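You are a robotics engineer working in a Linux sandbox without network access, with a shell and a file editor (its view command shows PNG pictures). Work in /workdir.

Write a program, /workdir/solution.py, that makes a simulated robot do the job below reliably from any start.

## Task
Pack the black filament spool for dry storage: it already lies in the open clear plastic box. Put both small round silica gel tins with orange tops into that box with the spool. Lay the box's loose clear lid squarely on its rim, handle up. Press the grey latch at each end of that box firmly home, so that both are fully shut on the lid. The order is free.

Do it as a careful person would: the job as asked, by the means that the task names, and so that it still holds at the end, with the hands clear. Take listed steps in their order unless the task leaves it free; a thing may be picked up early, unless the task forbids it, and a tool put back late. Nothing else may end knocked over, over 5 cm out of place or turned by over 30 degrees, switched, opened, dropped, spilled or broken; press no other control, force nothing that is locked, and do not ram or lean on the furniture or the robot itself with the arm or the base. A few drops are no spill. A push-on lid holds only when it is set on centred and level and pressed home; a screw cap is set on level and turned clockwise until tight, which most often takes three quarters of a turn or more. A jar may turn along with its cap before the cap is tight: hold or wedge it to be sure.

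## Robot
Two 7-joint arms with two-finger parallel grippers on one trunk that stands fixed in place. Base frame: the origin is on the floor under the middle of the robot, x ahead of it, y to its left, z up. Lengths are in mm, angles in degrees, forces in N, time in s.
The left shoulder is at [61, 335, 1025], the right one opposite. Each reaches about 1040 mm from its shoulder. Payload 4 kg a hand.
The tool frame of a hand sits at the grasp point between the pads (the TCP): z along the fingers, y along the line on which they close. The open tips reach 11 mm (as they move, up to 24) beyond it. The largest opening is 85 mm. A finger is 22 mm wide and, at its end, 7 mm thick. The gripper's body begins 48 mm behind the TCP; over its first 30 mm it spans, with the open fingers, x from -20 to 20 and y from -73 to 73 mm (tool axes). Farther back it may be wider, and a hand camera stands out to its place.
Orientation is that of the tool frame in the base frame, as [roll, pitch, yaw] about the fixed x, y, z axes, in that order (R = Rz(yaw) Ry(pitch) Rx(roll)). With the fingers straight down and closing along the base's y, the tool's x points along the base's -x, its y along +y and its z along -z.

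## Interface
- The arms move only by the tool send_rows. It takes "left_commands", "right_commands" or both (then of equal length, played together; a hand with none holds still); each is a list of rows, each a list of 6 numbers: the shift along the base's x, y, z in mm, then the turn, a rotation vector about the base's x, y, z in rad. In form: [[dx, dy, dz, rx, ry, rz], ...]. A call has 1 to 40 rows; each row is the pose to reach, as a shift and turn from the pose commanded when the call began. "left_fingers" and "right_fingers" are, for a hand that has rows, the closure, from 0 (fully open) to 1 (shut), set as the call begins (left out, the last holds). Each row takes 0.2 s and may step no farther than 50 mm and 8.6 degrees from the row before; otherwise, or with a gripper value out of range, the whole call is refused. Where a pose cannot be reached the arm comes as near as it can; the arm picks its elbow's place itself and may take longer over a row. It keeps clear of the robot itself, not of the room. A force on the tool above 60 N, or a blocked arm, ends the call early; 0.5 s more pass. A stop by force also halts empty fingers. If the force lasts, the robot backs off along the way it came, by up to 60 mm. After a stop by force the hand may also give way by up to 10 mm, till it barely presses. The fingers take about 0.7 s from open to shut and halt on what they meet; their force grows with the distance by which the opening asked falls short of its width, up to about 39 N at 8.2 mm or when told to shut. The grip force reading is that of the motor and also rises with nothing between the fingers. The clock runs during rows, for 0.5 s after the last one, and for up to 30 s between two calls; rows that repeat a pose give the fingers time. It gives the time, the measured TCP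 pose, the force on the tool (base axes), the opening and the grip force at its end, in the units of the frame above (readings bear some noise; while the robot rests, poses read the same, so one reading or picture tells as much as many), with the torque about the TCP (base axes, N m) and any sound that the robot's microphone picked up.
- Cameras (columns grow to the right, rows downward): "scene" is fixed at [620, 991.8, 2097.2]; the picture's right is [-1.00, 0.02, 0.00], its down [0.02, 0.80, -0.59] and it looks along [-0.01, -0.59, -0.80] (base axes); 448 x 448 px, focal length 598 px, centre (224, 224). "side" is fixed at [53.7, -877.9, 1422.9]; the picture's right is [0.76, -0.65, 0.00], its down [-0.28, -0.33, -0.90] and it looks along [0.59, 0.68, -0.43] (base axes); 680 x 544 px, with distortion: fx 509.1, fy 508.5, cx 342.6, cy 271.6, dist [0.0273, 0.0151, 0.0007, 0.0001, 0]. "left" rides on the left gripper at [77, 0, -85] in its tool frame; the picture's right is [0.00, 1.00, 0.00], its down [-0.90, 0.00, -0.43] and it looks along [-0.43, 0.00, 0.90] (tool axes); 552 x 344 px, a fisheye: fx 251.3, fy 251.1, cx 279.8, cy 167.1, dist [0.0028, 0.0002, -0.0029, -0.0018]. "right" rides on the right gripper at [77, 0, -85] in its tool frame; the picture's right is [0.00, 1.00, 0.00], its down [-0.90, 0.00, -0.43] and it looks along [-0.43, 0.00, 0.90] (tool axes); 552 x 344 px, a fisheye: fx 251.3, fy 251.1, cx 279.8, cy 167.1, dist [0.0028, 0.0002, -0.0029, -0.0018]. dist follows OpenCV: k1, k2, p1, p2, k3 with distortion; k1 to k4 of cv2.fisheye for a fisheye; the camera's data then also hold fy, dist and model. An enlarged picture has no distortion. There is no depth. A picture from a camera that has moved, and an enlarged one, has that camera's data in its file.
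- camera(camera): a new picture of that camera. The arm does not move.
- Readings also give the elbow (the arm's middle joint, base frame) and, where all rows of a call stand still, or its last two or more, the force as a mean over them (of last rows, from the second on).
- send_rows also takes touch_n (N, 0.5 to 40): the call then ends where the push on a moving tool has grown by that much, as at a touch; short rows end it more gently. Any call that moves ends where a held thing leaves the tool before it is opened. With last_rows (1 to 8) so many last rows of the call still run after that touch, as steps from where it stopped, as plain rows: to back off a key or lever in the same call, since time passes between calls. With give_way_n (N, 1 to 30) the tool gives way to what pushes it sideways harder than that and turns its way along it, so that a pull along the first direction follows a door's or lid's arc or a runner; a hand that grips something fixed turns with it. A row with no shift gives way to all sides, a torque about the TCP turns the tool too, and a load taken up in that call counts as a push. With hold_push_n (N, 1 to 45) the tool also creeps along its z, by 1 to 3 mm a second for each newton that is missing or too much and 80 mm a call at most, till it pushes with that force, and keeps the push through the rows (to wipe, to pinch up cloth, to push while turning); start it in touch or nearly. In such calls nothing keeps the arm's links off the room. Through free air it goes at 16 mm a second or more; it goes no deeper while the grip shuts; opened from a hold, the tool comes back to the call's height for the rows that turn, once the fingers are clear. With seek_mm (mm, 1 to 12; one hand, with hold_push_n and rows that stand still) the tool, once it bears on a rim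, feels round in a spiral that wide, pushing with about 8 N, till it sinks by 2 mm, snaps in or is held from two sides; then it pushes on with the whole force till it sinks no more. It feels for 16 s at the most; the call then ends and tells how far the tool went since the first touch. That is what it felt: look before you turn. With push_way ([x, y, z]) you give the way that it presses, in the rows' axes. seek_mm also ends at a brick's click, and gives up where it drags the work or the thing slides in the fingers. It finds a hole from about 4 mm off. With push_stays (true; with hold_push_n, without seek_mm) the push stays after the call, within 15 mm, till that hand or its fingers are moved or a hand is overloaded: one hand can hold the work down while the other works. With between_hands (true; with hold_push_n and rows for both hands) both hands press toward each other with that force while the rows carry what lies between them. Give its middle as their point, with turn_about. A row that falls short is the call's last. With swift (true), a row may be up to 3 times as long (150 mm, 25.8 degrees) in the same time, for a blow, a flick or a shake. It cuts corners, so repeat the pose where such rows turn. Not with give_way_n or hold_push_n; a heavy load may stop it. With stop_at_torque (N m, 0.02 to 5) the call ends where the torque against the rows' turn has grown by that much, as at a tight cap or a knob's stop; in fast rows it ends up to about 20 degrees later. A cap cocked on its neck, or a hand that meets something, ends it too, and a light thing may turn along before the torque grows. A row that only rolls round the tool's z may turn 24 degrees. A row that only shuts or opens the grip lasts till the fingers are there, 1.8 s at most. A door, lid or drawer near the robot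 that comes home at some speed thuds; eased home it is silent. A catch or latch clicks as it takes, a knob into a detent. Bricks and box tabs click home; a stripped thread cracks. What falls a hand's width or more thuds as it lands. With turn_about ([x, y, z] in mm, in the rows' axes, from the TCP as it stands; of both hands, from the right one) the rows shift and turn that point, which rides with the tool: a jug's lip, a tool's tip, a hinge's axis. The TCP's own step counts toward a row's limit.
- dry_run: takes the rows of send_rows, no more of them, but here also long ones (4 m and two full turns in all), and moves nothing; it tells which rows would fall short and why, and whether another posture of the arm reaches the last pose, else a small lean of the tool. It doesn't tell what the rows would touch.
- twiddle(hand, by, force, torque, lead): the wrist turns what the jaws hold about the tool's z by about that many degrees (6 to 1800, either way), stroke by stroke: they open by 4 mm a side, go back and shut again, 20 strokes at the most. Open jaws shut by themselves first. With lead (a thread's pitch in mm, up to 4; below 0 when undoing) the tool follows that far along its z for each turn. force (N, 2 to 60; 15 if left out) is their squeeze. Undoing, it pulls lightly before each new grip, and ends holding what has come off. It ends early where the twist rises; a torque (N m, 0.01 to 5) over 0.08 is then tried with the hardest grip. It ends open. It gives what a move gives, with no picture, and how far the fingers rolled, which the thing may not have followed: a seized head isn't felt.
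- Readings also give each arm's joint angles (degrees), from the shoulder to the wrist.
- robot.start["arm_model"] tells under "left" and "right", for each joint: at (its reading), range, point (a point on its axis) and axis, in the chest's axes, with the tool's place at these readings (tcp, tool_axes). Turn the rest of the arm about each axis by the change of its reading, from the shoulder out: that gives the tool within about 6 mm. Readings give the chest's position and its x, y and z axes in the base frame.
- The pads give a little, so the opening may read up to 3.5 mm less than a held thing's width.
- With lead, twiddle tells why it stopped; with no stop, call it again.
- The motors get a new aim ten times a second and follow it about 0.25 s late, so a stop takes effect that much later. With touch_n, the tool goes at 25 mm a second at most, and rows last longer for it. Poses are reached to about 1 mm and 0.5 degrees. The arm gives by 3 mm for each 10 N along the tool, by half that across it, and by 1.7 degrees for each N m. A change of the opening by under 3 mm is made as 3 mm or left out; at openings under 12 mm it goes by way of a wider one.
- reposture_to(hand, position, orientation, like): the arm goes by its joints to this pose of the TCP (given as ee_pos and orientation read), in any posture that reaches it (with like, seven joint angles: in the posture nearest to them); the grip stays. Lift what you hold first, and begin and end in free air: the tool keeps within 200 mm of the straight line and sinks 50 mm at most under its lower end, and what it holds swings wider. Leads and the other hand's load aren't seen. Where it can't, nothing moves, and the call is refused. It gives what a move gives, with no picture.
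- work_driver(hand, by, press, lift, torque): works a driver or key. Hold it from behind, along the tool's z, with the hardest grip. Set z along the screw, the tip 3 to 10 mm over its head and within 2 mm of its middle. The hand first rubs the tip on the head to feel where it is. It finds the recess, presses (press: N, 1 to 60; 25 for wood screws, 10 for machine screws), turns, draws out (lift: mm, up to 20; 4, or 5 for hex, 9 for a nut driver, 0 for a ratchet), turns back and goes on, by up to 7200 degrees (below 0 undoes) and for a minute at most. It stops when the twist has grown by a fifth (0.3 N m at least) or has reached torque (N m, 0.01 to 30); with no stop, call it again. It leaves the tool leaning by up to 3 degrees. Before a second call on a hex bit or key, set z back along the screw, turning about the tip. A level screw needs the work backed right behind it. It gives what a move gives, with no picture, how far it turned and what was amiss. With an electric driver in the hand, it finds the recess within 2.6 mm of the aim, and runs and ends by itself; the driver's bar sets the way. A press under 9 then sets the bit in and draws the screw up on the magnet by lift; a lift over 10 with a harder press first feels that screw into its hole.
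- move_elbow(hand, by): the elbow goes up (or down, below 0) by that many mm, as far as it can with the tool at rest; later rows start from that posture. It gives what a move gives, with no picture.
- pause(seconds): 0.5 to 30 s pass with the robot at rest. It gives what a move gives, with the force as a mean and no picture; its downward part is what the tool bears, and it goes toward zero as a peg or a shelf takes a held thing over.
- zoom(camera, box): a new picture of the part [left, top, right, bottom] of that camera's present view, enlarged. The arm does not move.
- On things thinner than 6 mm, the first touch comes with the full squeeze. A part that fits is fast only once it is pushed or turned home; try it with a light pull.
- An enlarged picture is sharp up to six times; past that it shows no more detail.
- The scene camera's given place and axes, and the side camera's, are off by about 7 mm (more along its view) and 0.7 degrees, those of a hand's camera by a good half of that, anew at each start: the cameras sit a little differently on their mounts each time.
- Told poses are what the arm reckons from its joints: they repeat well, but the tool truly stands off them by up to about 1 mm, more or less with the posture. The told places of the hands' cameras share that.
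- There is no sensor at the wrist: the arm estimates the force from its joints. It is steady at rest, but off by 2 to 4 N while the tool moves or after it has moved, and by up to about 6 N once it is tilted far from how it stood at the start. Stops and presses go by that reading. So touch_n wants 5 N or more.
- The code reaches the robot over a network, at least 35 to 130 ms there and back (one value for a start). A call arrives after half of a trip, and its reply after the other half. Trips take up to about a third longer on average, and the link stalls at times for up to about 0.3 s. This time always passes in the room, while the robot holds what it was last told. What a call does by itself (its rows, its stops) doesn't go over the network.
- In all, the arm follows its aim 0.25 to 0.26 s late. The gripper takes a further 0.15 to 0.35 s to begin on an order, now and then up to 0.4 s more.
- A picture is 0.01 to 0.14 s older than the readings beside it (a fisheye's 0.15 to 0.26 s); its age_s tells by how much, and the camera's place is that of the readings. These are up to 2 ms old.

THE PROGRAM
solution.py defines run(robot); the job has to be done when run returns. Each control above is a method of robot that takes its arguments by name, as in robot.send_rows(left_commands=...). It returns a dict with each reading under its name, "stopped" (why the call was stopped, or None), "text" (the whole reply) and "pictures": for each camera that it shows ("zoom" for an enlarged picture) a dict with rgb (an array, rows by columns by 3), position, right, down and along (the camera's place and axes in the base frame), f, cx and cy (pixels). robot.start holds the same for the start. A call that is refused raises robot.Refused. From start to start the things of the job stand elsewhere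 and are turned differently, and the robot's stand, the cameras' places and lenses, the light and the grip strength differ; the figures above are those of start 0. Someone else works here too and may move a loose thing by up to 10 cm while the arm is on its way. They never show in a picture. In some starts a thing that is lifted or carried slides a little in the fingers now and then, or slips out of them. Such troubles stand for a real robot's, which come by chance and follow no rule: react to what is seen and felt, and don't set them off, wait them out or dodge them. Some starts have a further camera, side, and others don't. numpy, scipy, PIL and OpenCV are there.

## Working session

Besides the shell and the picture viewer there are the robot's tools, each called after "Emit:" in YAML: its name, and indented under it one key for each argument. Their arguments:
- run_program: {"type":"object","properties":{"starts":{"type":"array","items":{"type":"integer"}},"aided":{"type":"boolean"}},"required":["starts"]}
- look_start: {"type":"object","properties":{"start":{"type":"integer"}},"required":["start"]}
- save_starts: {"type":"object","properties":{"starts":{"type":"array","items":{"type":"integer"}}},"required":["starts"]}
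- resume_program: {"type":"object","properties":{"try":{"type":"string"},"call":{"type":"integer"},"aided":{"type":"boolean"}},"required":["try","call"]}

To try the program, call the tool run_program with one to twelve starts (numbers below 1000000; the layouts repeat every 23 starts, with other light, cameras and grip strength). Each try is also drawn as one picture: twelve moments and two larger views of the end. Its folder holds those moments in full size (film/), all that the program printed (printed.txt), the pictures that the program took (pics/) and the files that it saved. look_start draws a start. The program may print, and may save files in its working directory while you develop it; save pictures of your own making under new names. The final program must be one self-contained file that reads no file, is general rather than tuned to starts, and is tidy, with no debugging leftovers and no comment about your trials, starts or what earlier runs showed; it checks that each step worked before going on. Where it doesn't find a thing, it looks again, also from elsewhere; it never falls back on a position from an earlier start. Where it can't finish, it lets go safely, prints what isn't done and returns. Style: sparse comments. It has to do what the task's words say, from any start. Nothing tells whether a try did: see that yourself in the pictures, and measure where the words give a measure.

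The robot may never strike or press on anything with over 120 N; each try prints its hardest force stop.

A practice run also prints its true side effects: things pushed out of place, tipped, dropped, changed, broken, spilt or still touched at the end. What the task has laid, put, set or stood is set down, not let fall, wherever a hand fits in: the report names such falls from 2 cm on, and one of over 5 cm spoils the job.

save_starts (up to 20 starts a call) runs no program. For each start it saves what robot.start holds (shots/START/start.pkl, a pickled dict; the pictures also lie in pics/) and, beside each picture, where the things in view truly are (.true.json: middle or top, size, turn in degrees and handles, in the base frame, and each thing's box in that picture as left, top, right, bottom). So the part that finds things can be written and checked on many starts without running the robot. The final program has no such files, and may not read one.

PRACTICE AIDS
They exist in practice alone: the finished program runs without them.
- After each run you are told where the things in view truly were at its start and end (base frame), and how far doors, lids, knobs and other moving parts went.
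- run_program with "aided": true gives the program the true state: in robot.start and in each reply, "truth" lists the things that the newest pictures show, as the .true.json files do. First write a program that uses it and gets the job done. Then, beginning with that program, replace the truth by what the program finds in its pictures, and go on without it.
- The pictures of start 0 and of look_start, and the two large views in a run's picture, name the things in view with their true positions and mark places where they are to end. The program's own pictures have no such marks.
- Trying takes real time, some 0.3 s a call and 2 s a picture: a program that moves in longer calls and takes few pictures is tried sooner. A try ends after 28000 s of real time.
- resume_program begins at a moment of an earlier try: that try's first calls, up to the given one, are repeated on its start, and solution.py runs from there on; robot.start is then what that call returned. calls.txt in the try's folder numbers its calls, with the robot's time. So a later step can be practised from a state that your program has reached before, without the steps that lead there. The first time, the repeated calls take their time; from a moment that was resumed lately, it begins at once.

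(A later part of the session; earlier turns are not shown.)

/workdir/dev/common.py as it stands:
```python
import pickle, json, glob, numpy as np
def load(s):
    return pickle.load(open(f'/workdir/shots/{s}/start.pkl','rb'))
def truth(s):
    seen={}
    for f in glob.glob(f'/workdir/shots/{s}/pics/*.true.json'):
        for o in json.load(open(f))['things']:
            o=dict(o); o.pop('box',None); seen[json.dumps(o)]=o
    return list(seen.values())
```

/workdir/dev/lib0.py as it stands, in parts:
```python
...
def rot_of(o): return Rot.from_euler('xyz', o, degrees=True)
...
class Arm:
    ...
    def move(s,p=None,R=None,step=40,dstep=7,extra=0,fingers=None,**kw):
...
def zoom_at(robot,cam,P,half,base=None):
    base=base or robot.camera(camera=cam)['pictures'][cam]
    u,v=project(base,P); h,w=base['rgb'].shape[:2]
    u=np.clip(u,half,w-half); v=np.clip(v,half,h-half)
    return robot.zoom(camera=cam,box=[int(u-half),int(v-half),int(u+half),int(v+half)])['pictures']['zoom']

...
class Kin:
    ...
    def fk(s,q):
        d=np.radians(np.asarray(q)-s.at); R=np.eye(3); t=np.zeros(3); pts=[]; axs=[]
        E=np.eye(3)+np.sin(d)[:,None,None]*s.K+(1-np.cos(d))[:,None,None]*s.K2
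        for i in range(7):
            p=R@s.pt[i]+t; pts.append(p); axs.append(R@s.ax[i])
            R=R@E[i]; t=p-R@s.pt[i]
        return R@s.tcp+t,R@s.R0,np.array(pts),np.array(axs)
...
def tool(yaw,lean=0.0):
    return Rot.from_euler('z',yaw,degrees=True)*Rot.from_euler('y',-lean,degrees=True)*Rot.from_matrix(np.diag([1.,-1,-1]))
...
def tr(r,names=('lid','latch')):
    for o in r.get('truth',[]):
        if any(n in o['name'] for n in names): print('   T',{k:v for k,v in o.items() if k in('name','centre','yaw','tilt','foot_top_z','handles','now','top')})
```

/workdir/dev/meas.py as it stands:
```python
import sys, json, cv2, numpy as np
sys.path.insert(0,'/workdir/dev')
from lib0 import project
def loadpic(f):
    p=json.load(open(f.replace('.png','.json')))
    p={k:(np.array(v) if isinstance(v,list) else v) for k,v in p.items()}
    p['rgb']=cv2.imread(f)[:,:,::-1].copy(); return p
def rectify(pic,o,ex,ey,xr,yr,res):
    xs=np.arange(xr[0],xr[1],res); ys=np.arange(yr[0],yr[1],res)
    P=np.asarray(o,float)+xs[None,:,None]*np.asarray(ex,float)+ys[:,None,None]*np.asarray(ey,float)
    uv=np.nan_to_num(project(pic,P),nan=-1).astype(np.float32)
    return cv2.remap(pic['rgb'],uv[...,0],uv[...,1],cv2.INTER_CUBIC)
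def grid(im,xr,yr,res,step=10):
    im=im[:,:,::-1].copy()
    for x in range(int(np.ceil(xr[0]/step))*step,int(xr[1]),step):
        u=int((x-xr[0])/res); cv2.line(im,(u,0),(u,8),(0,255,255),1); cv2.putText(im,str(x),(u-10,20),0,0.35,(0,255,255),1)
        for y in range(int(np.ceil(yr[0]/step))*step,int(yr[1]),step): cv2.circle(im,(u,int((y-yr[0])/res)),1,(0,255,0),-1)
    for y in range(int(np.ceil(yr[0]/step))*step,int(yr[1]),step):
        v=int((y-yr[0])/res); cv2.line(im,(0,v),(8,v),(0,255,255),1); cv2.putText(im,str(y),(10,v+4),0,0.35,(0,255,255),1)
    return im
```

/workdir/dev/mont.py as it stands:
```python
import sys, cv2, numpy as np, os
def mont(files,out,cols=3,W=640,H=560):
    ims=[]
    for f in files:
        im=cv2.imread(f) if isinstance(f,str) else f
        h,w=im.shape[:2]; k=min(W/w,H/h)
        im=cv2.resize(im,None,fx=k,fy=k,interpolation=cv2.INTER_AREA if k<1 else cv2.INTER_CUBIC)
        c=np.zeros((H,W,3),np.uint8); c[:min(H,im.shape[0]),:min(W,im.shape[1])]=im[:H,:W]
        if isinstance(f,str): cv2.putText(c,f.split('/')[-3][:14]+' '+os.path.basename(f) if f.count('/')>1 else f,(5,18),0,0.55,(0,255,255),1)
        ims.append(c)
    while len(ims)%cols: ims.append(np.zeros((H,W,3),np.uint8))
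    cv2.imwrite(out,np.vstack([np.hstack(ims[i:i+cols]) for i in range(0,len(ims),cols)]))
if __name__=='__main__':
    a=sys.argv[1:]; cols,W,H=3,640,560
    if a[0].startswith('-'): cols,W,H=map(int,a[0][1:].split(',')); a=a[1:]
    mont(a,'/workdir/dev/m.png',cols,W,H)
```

View /workdir/dev/m.png

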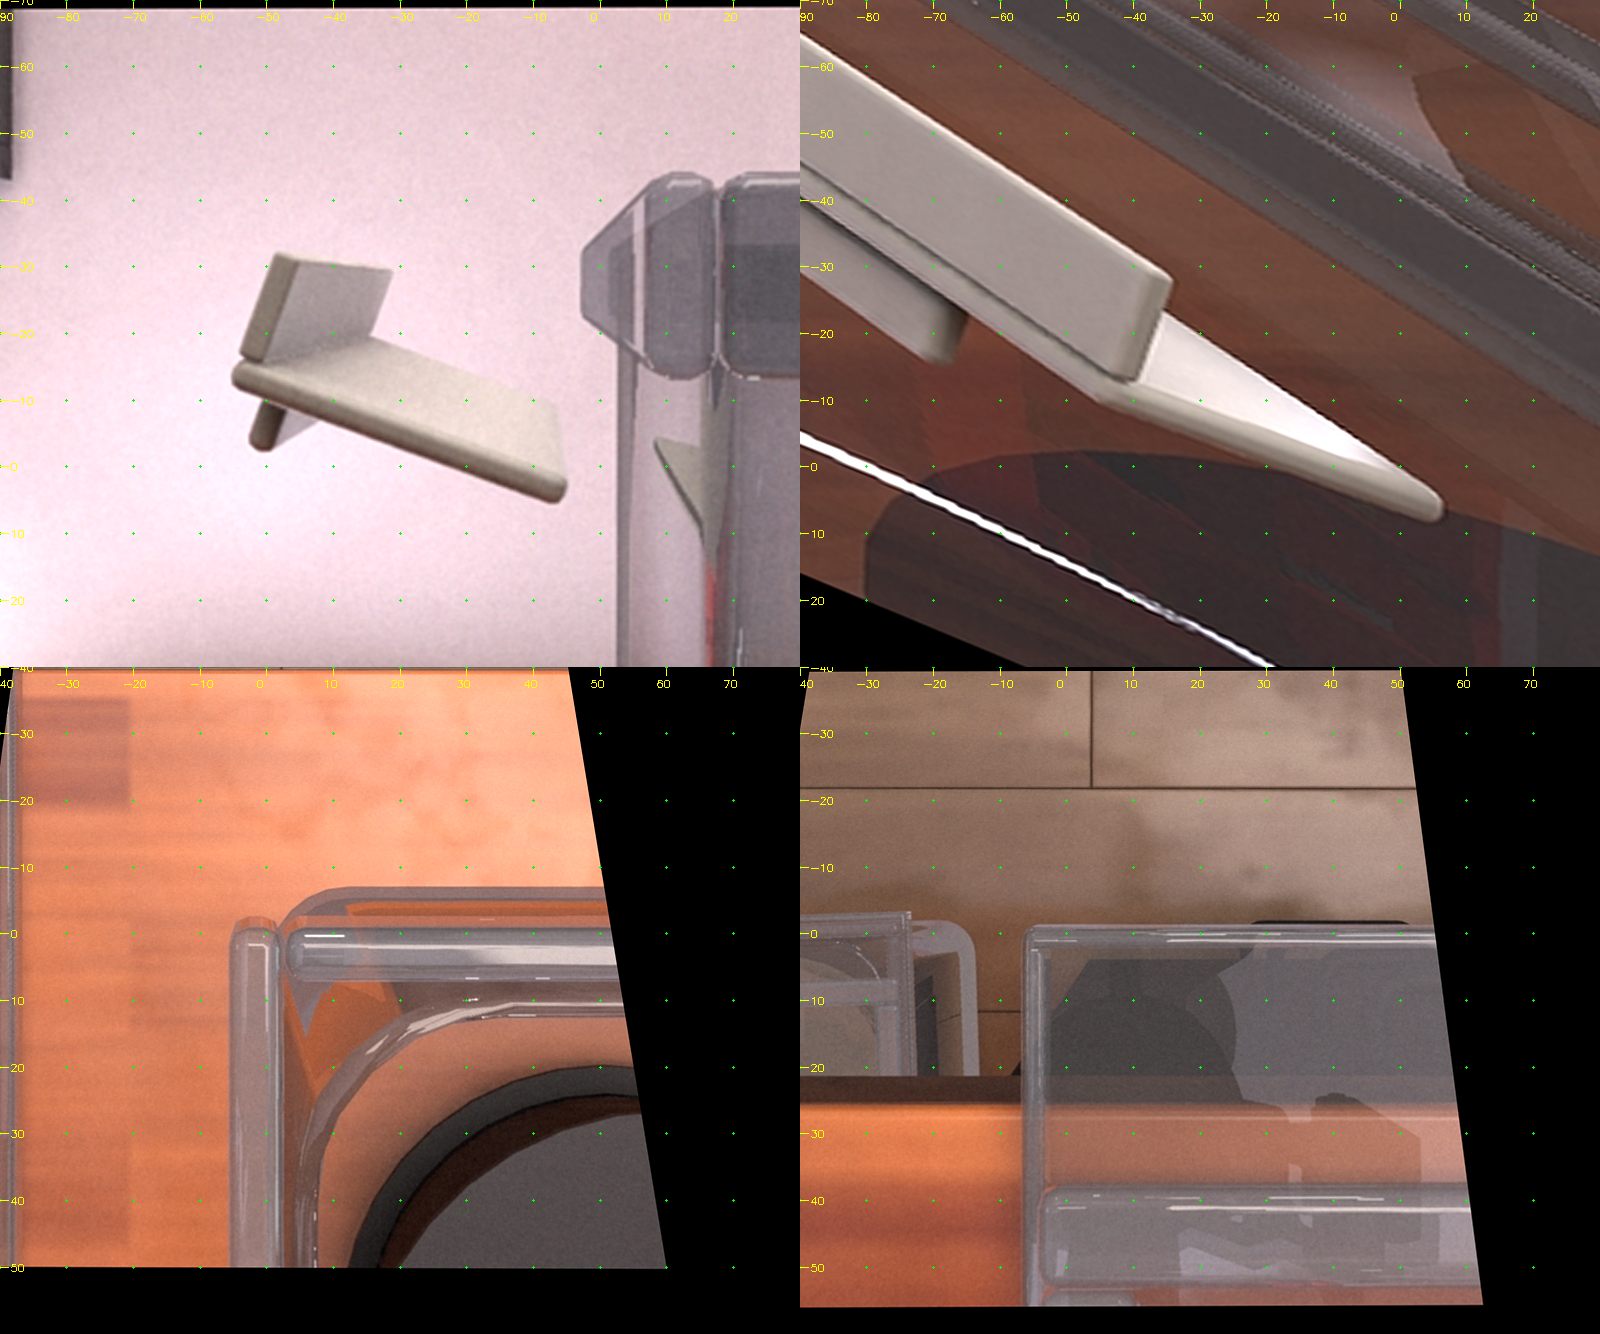

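```bash
cd /workdir; cat dev/lib0.py > solution.py; cat >> solution.py <<'E'

def run(robot):
    st={'r':robot.start}
    L=Arm(robot,'left',st); R=Arm(robot,'right',st)
    R.move([700,-250,1080],tool(30,55),fingers=1)
    T=tool(50,72)
    piv=np.array([780,-152,940.]); n=np.array([0,1.,0]); z=np.array([0,0,1.])
    def tcp(th,r=36):
        t=np.radians(th)
        return piv+r*(-np.sin(t)*n+np.cos(t)*z)+2*(-np.cos(t)*n-np.sin(t)*z)-T.apply([11,0,24])
    R.move(tcp(100)+[-40,-60,0],T)
    R.move(tcp(100),step=10,touch_n=8)
    base=robot.camera(camera='side')['pictures']['side']
    for th in (80,65,50,35,20,12,6,0,-6,-12):
        r=R.move(tcp(th),step=3,touch_n=25,extra=2)
        print(th,r['text'].split('chest')[0].split('right_elbow')[1].replace('\n',' '))
        r=robot.camera(camera='right'); tr(r,['front latch','lid','rim'])
        if th in (80,50,20,0): zoom_at(robot,'side',[780,-170,970],55,base)
    R.move(R.p+[-30,-40,0])
    r=robot.camera(camera='right'); tr(r,['front latch','lid','rim'])
    zoom_at(robot,'side',[780,-170,970],55,base)
E
```

```text
(no output)
```

Emit:
resume_program:
  try: "runs/007_start0"
  call: 48
  aided: true

```text
start 0: the program ran to its end; ended at 91 s after 31 calls; force stops 0; side effects: none; picture: runs/008_start0/film.png
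truly, at the start (base frame, mm): silica gel tin middle [584.0, 492.0, 751.0], turned 89.0 degrees; low storage box top [800.0, 100.0, 744.0], turned 0.0 degrees; silica gel tin middle [581.0, 275.0, 751.0], turned 94.0 degrees; low storage box lid middle [780.0, -400.0, 765.0], turned -90.0 degrees; low storage box rim top [800.0, 100.0, 980.0], turned 0.0 degrees; low storage box front latch middle [800.0, -182.0, 950.0], turned to 70.0 degrees (shut 0.0, open 70.0); low storage box back latch middle [800.0, 382.0, 950.0], turned to 70.0 degrees (shut 0.0, open 70.0)
truly, at the end (base frame, mm): silica gel tin middle [584.0, 492.0, 751.0], turned 89.0 degrees; low storage box top [801.0, 113.0, 744.0], turned 0.0 degrees; silica gel tin middle [581.0, 275.0, 751.0], turned 94.0 degrees; low storage box lid middle [801.0, 112.0, 993.0], turned 0.0 degrees; low storage box rim top [801.0, 113.0, 980.0], turned 0.0 degrees; low storage box front latch middle [801.0, -141.0, 972.0], turned to 0.0 degrees (shut 0.0, open 70.0); low storage box back latch middle [802.0, 395.0, 950.0], turned to 70.0 degrees (shut 0.0, open 70.0); filament spool middle [811.0, 4.0, 775.0], turned 0.0 degrees; low storage box middle [801.0, 113.0, 860.0], turned 0.0 degrees; left desk unit top drawer middle [778.0, -50.0, 627.0], slid to 0.0 (shut 0.0, open 400.0); middle desk unit top drawer middle [778.0, -418.0, 627.0], slid to 0.0 (shut 0.0, open 400.0); shaft coupler middle [1066.0, -464.0, 949.0], turned -90.0 degrees; bed spring middle [1064.0, -461.0, 884.0], turned -97.0 degrees
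truly, parts that move: low storage box front latch turns from 0 (shut) to 70 (open) degrees: 70 at the start, -0 to 70 on the way, 0 at the end; low storage box back latch turns from 0 (shut) to 70 (open) degrees: 70 at the start, 70 to 70 on the way, 70 at the end; middle desk unit top drawer slides from 0 (shut) to 400 (open) mm: 0 at the start, 0 to 0 on the way, 0 at the end; portal printer power switch slides from 0 (shut) to 14 (open) mm: 0 at the start, 0 to 0 on the way, 0 at the end; middle desk unit fourth drawer slides from 0 (shut) to 400 (open) mm: 0 at the start, 0 to 0 on the way, 0 at the end; left desk unit top drawer slides from 0 (shut) to 400 (open) mm: 0 at the start, 0 to 0 on the way, 0 at the end
3, 1024.9]
chest axes: [[1.0, 0.0, 0.0001], [0.0, 1.0, 0.0003], [-0.0001, -0.0003, 1.0]]
-6 : [350.1, -611.1, 1144.0] right joints allow a turn about the tool's z of: [310.0, -170.0] 
   T {'name': 'low storage box lid', 'centre': [800.0, 100.0, 993.0], 'yaw': 0.0, 'tilt': 0, 'foot_top_z': [968.0, 1018.0], 'handles': [[800.0, 0.0, 1011.0]]}
   T {'name': 'low storage box rim', 'top': [800.0, 100.0, 980.0], 'yaw': 0.0}
   T {'name': 'low storage box front latch', 'centre': [800.0, -153.0, 972.0], 'handles': [[800.0, -162.0, 986.0]], 'now': -0.0}
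right goal [ 763.1 -166.6  972.6] got [ 765.  -165.9  973.1] [178.6, -72.0, 50.5] F [-0.3, -8.8, -1.1] M [0.32, 0.2, -0.12] w 0.0 J [-41.2, 73.8, -73.7, 90.3, 11.2, 5.0, 63.9] stop None
-12 : [355.9, -602.0, 1148.1] right joints allow a turn about the tool's z of: [310.0, -170.0] 
   T {'name': 'low storage box lid', 'centre': [801.0, 111.0, 993.0], 'yaw': 0.0, 'tilt': 0, 'foot_top_z': [968.0, 1018.0], 'handles': [[802.0, 11.0, 1011.0]]}
   T {'name': 'low storage box rim', 'top': [801.0, 113.0, 980.0], 'yaw': 0.0}
   T {'name': 'low storage box front latch', 'centre': [801.0, -141.0, 972.0], 'handles': [[801.0, -149.0, 986.0]], 'now': -0.0}
right goal [ 733.1 -206.6  972.6] got [ 732.4 -198.3  973.1] [178.5, -71.9, 51.3] F [0.1, 0.1, -1.7] M [0.16, 0.07, 0.06] w 0.0 J [-47.8, 74.2, -75.7, 95.6, 12.3, 6.3, 65.0] stop None
t: 91.0
left_ee_pos: [300.0, 500.1, 1199.4]
left_orientation: [-180.0, -0.1, 179.9]
left_ft_force: [1.0, -0.9, 0.4]
left_moment: [0.11, 0.33, -0.08]
left_width: 85.0
left_gripper_force: 0.0
left_joint angles: [73.5, -30.1, 61.4, 81.6, 28.2, 111.4, 175.4]
left_elbow: [10.0, 529.9, 1392.0]
right_ee_pos: [732.4, -198.3, 973.1]
right_orientation: [178.5, -71.9, 51.3]
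right_ft_force: [0.1, 0.1, -1.7]
right_moment: [0.16, 0.07, 0.06]
right_width: 0.0
right_gripper_force: 30.2
right_joint angles: [-47.8, 74.2, -75.7, 95.6, 12.3, 6.3, 65.0]
right_elbow: [322.9, -635.0, 1145.1]
right joints allow a turn about the tool's z of: [320.0, -170.0]
chest position: [0.0, -0.0, 1024.9]
chest axes: [[1.0, -0.0001, 0.0], [0.0001, 1.0, 0.0], [0.0, 0.0, 1.0]]
   T {'name': 'low storage box lid', 'centre': [801.0, 112.0, 993.0], 'yaw': 0.0, 'tilt': 0, 'foot_top_z': [968.0, 1018.0], 'handles': [[802.0, 12.0, 1011.0]]}
   T {'name': 'low storage box rim', 'top': [801.0, 113.0, 980.0], 'yaw': 0.0}
   T {'name': 'low storage box front latch', 'centre': [801.0, -141.0, 972.0], 'handles': [[801.0, -149.0, 986.0]], 'now': 0.0}
```

```bash
cd /workdir/runs/008_start0; grep -vE "^(left|right)_|^chest|^t:|^right j" printed.txt | sed -e "s/'name': 'low storage box//; s/'foot_top_z.*//; s/'handles.*'now'/now/; s/right joints allow.*//" | cut -c1-210; cd pics; python3 /workdir/dev/mont.py -3,640,512 *_zoom.png $(ls *_right.png | tail -1)
```

```text
right goal [ 700. -250. 1080.] got [ 700.  -249.6 1080.3] [179.7, -54.9, 30.4] F [0.2, -0.4, 1.2] M [0.01, 0.27, -0.16] w 0.0 J [-42.8, 31.8, -55.3, 97.9, -6.5, 13.4, 39.8] stop None
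right goal [ 723.1 -267.2  928.7] got [ 723.  -267.8  928.8] [177.9, -72.1, 51.9] F [0.4, 0.8, -1.6] M [0.55, 0.12, 0.03] w 0.0 J [-55.4, 82.0, -77.2, 94.1, 15.1, 13.2, 71.8] stop None
right goal [ 763.1 -207.2  928.7] got [ 763.4 -207.2  928.3] [178.5, -71.9, 51.3] F [-0.9, 0.6, -0.8] M [0.16, 0.16, -0.18] w 0.0 J [-45.6, 81.0, -75.1, 88.9, 14.1, 9.1, 69.2] stop None
right goal [ 763.1 -207.9  941.2] got [ 763.1 -208.2  940.9] [178.5, -71.9, 51.3] F [0.0, -0.5, -3.6] M [0.37, -0.09, 0.11] w 0.0 J [-45.7, 79.5, -75.3, 88.9, 13.6, 9.7, 68.3] stop None
80 : [341.0, -631.9, 1108.0] 
   T { lid', 'centre': [800.0, 100.0, 993.0], 'yaw': 0.0, 'tilt': 0, 
   T { rim', 'top': [800.0, 100.0, 980.0], 'yaw': 0.0}
   T { front latch', 'centre': [800.0, -180.0, 955.0], now: 58.5}
right goal [ 763.1 -205.6  950.4] got [ 763.2 -205.2  950.1] [178.5, -71.9, 51.4] F [-0.7, -0.5, -0.9] M [0.18, 0.12, -0.14] w 0.0 J [-45.5, 78.3, -75.4, 89.0, 13.1, 9.8, 67.6] stop None
65 : [340.9, -629.9, 1115.8] 
   T { lid', 'centre': [800.0, 100.0, 993.0], 'yaw': 0.0, 'tilt': 0, 
   T { rim', 'top': [800.0, 100.0, 980.0], 'yaw': 0.0}
   T { front latch', 'centre': [800.0, -176.0, 961.0], now: 46.9}
right goal [ 763.1 -201.   958.6] got [ 763.3 -200.8  958.6] [178.5, -71.9, 51.3] F [0.6, 0.3, -2.9] M [0.41, 0.0, -0.15] w 0.0 J [-45.0, 77.1, -75.4, 89.1, 12.7, 9.6, 66.8] stop None
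50 : [342.0, -626.1, 1125.1] 
   T { lid', 'centre': [800.0, 100.0, 993.0], 'yaw': 0.0, 'tilt': 0, 
   T { rim', 'top': [800.0, 100.0, 980.0], 'yaw': 0.0}
   T { front latch', 'centre': [800.0, -171.0, 965.0], now: 34.8}
right goal [ 763.1 -194.4  965.3] got [ 763.6 -194.8  964.9] [178.5, -71.9, 51.3] F [-0.5, -1.4, -2.7] M [0.57, -0.1, -0.37] w 0.0 J [-44.4, 76.2, -75.2, 89.2, 12.3, 9.1, 66.1] stop None
35 : [343.9, -622.0, 1131.0] 
   T { lid', 'centre': [800.0, 100.0, 993.0], 'yaw': 0.0, 'tilt': 0, 
   T { rim', 'top': [800.0, 100.0, 980.0], 'yaw': 0.0}
   T { front latch', 'centre': [800.0, -166.0, 968.0], now: 24.5}
right goal [ 763.1 -186.3  970.1] got [ 763.6 -186.3  970.4] [178.5, -71.9, 51.3] F [1.4, 0.6, -1.2] M [0.16, 0.01, -0.04] w 0.0 J [-43.6, 75.3, -75.0, 89.4, 11.9, 8.4, 65.4] stop None
20 : [347.0, -617.0, 1137.9] 
   T { lid', 'centre': [800.0, 100.0, 993.0], 'yaw': 0.0, 'tilt': 0, 
   T { rim', 'top': [800.0, 100.0, 980.0], 'yaw': 0.0}
   T { front latch', 'centre': [800.0, -153.0, 972.0], now: 0.2}
right goal [ 763.1 -181.5  971.8] got [ 763.6 -181.3  971.6] [178.5, -71.9, 51.3] F [1.2, -0.2, -0.5] M [0.13, 0.07, -0.07] w 0.0 J [-43.0, 74.9, -74.8, 89.5, 11.7, 7.9, 65.1] stop None
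12 : [348.9, -613.0, 1140.1] 
   T { lid', 'centre': [800.0, 100.0, 993.0], 'yaw': 0.0, 'tilt': 0, 
   T { rim', 'top': [800.0, 100.0, 980.0], 'yaw': 0.0}
   T { front latch', 'centre': [800.0, -153.0, 972.0], now: 0.2}
right goal [ 763.1 -177.8  972.5] got [ 763.7 -179.4  972.4] [178.6, -71.9, 51.0] F [1.8, -2.1, -1.4] M [0.06, 0.08, -0.23] w 0.0 J [-42.8, 74.6, -74.5, 89.7, 11.6, 7.3, 64.8] stop None
6 : [348.8, -611.9, 1143.1] 
   T { lid', 'centre': [800.0, 100.0, 993.0], 'yaw': 0.0, 'tilt': 0, 
   T { rim', 'top': [800.0, 100.0, 980.0], 'yaw': 0.0}
   T { front latch', 'centre': [800.0, -153.0, 972.0], now: -0.0}
right goal [ 763.1 -174.1  973. ] got [ 763.8 -178.7  972.2] [178.5, -71.9, 51.0] F [-1.9, -6.1, -0.8] M [0.11, 0.06, -0.14] w 0.0 J [-42.7, 74.5, -74.5, 89.8, 11.6, 7.1, 64.7] stop None
0 : [350.0, -610.8, 1143.0] 
   T { lid', 'centre': [800.0, 100.0, 993.0], 'yaw': 0.0, 'tilt': 0, 
   T { rim', 'top': [800.0, 100.0, 980.0], 'yaw': 0.0}
   T { front latch', 'centre': [800.0, -153.0, 972.0], now: -0.0}
right goal [ 763.1 -170.3  973. ] got [ 763.7 -178.4  972.2] [178.5, -71.9, 50.8] F [-1.9, -9.6, -0.5] M [0.07, 0.11, -0.09] w 0.0 J [-42.6, 74.4, -74.3, 90.1, 11.5, 6.5, 64.5] stop None
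-6 : [350.1, -611.1, 1144.0] 
   T { lid', 'centre': [800.0, 100.0, 993.0], 'yaw': 0.0, 'tilt': 0, 
   T { rim', 'top': [800.0, 100.0, 980.0], 'yaw': 0.0}
   T { front latch', 'centre': [800.0, -153.0, 972.0], now: -0.0}
right goal [ 763.1 -166.6  972.6] got [ 765.  -165.9  973.1] [178.6, -72.0, 50.5] F [-0.3, -8.8, -1.1] M [0.32, 0.2, -0.12] w 0.0 J [-41.2, 73.8, -73.7, 90.3, 11.2, 5.0, 63.9] stop None
-12 : [355.9, -602.0, 1148.1] 
   T { lid', 'centre': [801.0, 111.0, 993.0], 'yaw': 0.0, 'tilt': 0, 
   T { rim', 'top': [801.0, 113.0, 980.0], 'yaw': 0.0}
   T { front latch', 'centre': [801.0, -141.0, 972.0], now: -0.0}
right goal [ 733.1 -206.6  972.6] got [ 732.4 -198.3  973.1] [178.5, -71.9, 51.3] F [0.1, 0.1, -1.7] M [0.16, 0.07, 0.06] w 0.0 J [-47.8, 74.2, -75.7, 95.6, 12.3, 6.3, 65.0] stop None
   T { lid', 'centre': [801.0, 112.0, 993.0], 'yaw': 0.0, 'tilt': 0, 
   T { rim', 'top': [801.0, 113.0, 980.0], 'yaw': 0.0}
   T { front latch', 'centre': [801.0, -141.0, 972.0], now: 0.0}
```

View /workdir/dev/m.png

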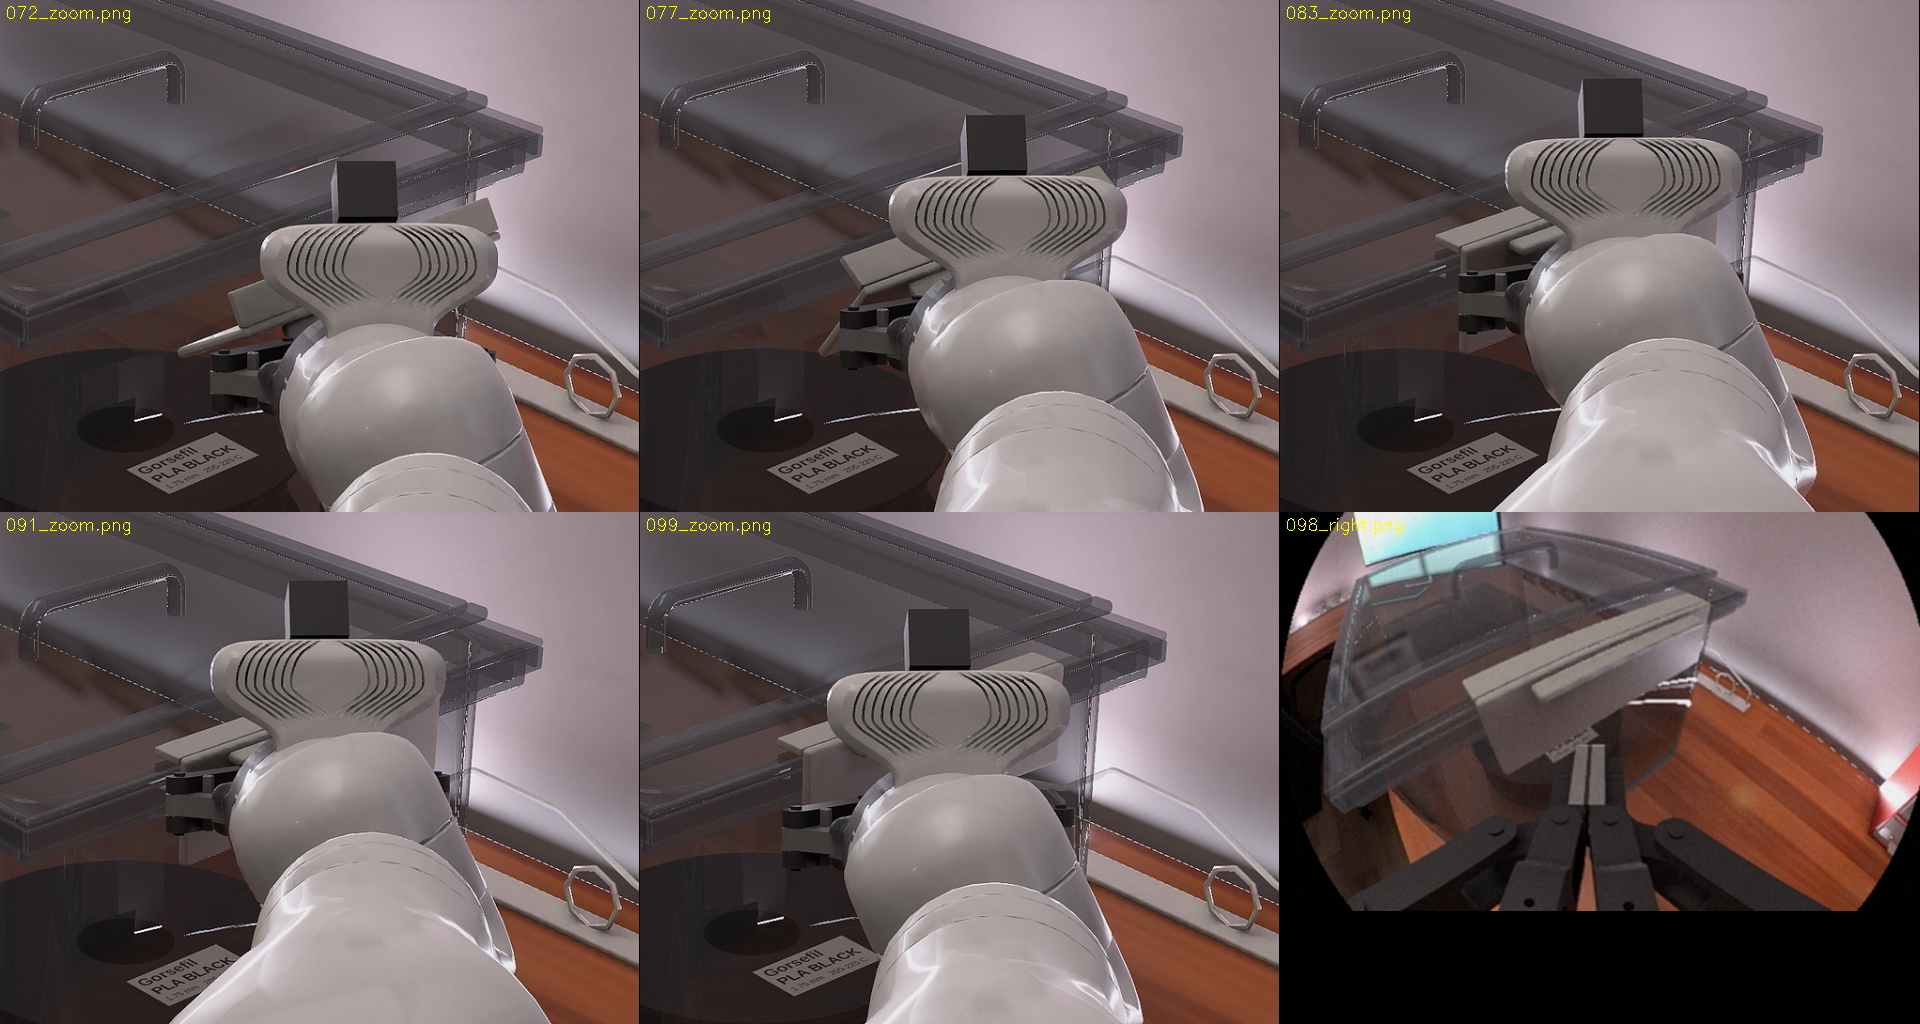

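```bash
cd /workdir/dev; cat > t_ik2.py <<'E'
from common import *; from lib0 import *
import re
st=load(0); k=Kin(st,'right')
def track(q,q1,w,gain=0.0,rest=None):
    p0,R0,_,_=k.fk(q); p1,R1,_,_=k.fk(q1); rv=Rot.from_matrix(R1@R0.T).as_rotvec(); q=np.array(q,float)
    n=int(max(np.linalg.norm(p1-p0)/10,np.degrees(np.linalg.norm(rv))/2,1))+1
    for i in range(1,n+4):
        f=min(1,i/n); p=p0+f*(p1-p0); R=Rot.from_rotvec(f*rv).as_matrix()@R0
        for it in range(2):
            P,Q,pts,axs=k.fk(q); e=np.r_[p-P,300*Rot.from_matrix(R@Q.T).as_rotvec()]
            J=np.vstack([np.cross(axs,P-pts).T,300*axs.T]); W=np.diag(w)
            Ji=W@J.T@np.linalg.inv(J@W@J.T+25*np.eye(6)); q=q+np.degrees(Ji@e)
    return q
for run in ['005_start0','007_start0','008_start0','003_start0']:
    Q=[np.array(eval(m)) for m in re.findall(r'right goal.* J (\[.*?\])',open(f'../runs/{run}/printed.txt').read())]
    for a,b in zip(Q[:-1],Q[1:]):
        if np.abs(a-b).max()>8:
            q=track(a,b,np.ones(7)); print(a,'->',b,'pred',np.round(q),'elbow err',round(np.linalg.norm(k.fk(q)[2][3]-k.fk(b)[2][3])))
E
python3 t_ik2.py
```

```text
[-8.3 31.1 -0.4 78.  -4.5 46.2 10.4] -> [ 32.2  62.9  47.4  59.8  -0.9  70.9 -94.3] pred [ 32.  63.  48.  60.  -1.  71. -94.] elbow err 0
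[ 32.4  43.9  51.8  64.4   6.7  78.5 -82.8] -> [ 47.7  35.8  41.7  74.8  14.3  56.4 -67.1] pred [ 48.  36.  42.  75.  14.  56. -67.] elbow err 1
[ 47.7  35.8  41.7  74.8  14.3  56.4 -67.1] -> [ 32.9  57.9  17.2  25.6   3.8  61.  -29.1] pred [ 33.  58.  17.  26.   4.  61. -29.] elbow err 0
[-42.8  31.8 -55.3  97.9  -6.5  13.4  39.8] -> [-55.4  82.  -77.2  94.1  15.1  13.2  71.8] pred [-55.  82. -77.  94.  14.  13.  72.] elbow err 1
[-55.4  82.  -77.2  94.1  15.1  13.2  71.8] -> [-45.6  81.  -75.1  88.9  14.1   9.1  69.2] pred [-46.  81. -75.  89.  14.   9.  69.] elbow err 0
[-22.   37.2 -35.8  49.4  20.9  98.3 175.4] -> [-22.4  48.4 -33.   66.9  25.4  71.5 170.5] pred [-22.  48. -33.  67.  25.  71. 171.] elbow err 0
[-22.4  48.4 -33.   66.9  25.4  71.5 170.5] -> [ 42.4  17.4  -4.5 142.3 127.5  62.5  17.1] pred [ 41.  18.  -7. 142. 127.  63.  18.] elbow err 4
```

View /workdir/dev/m_side_0.png

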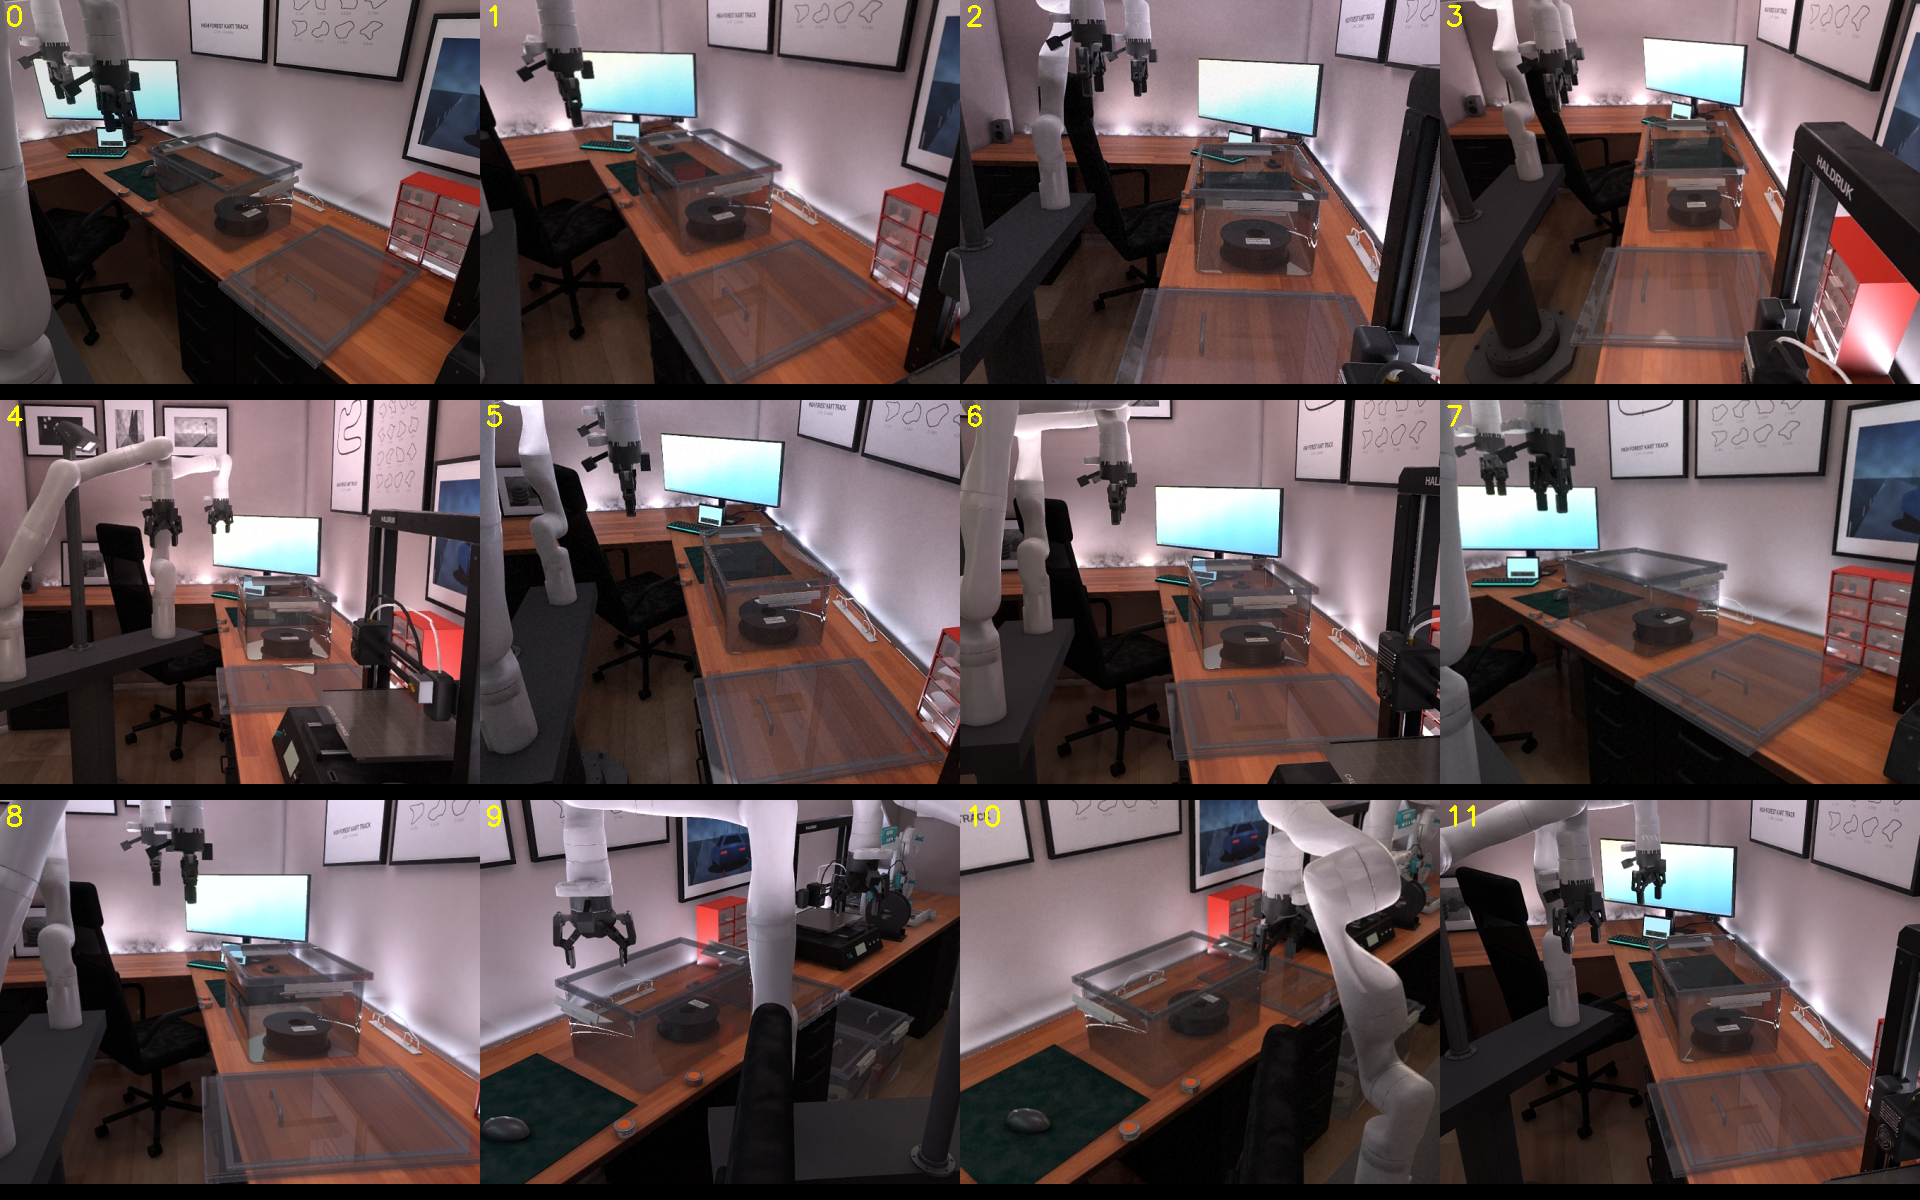

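```bash
cd /workdir/dev; python3 -c "
from meas import *; from lib0 import *; from common import *
p=loadpic('../runs/007_start0/pics/038_zoom.png'); T=tool(0,40.5)
xr,yr=(-120,130),(-330,40)
a=grid(rectify(p,[843,0,1050],T.apply([1,0,0]),T.apply([0,0,1]),xr,yr,0.5),xr,yr,0.5,20)
s=load(5); p=s['pictures']['side']; T=rot_of(s['right_orientation'])
b=grid(rectify(p,s['right_ee_pos'],T.apply([1,0,0]),T.apply([0,0,1]),xr,yr,0.5),xr,yr,0.5,20)
s=load(9); p=s['pictures']['side']; T=rot_of(s['left_orientation']); print(p['position'])
c=grid(rectify(p,s['left_ee_pos'],T.apply([0,1,0]),T.apply([0,0,1]),xr,yr,0.5),xr,yr,0.5,20)
cv2.imwrite('m.png',np.clip(np.hstack([a,b,c])*1.6,0,255).astype(np.uint8))
# chair back top: triangulate from side views
def ray(p,u,v):
    d=np.array(p['along'])+(u-p['cx'])/p['f']*np.array(p['right'])+(v-p['cy'])/p['f']*np.array(p['down']); return np.array(p['position']),d/np.linalg.norm(d)
k=680/480
rs=[ray(load(5)['pictures']['side'],(570-480)*k,(470-400)*k),ray(load(8)['pictures']['side'],88*k,(882-800)*k),ray(load(6)['pictures']['side'],(1050-960)*k,(478-400)*k)]
for o,d in rs: print(o,[np.round(o+d*(y-o[1])/d[1]) for y in (600,700,800)])
"
```

```text
[-864.4  531.4 1515.7]
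[  398.2 -1041.2  1457.6] [array([ 100.,  600., 1163.]), array([  82.,  700., 1145.]), array([  64.,  800., 1127.])]
[  396.8 -1067.1  1228.1] [array([ 133.,  600., 1196.]), array([ 117.,  700., 1194.]), array([ 101.,  800., 1192.])]
[  429.2 -1470.9  1291.8] [array([  91.,  600., 1267.]), array([  74.,  700., 1266.]), array([  58.,  800., 1264.])]
```

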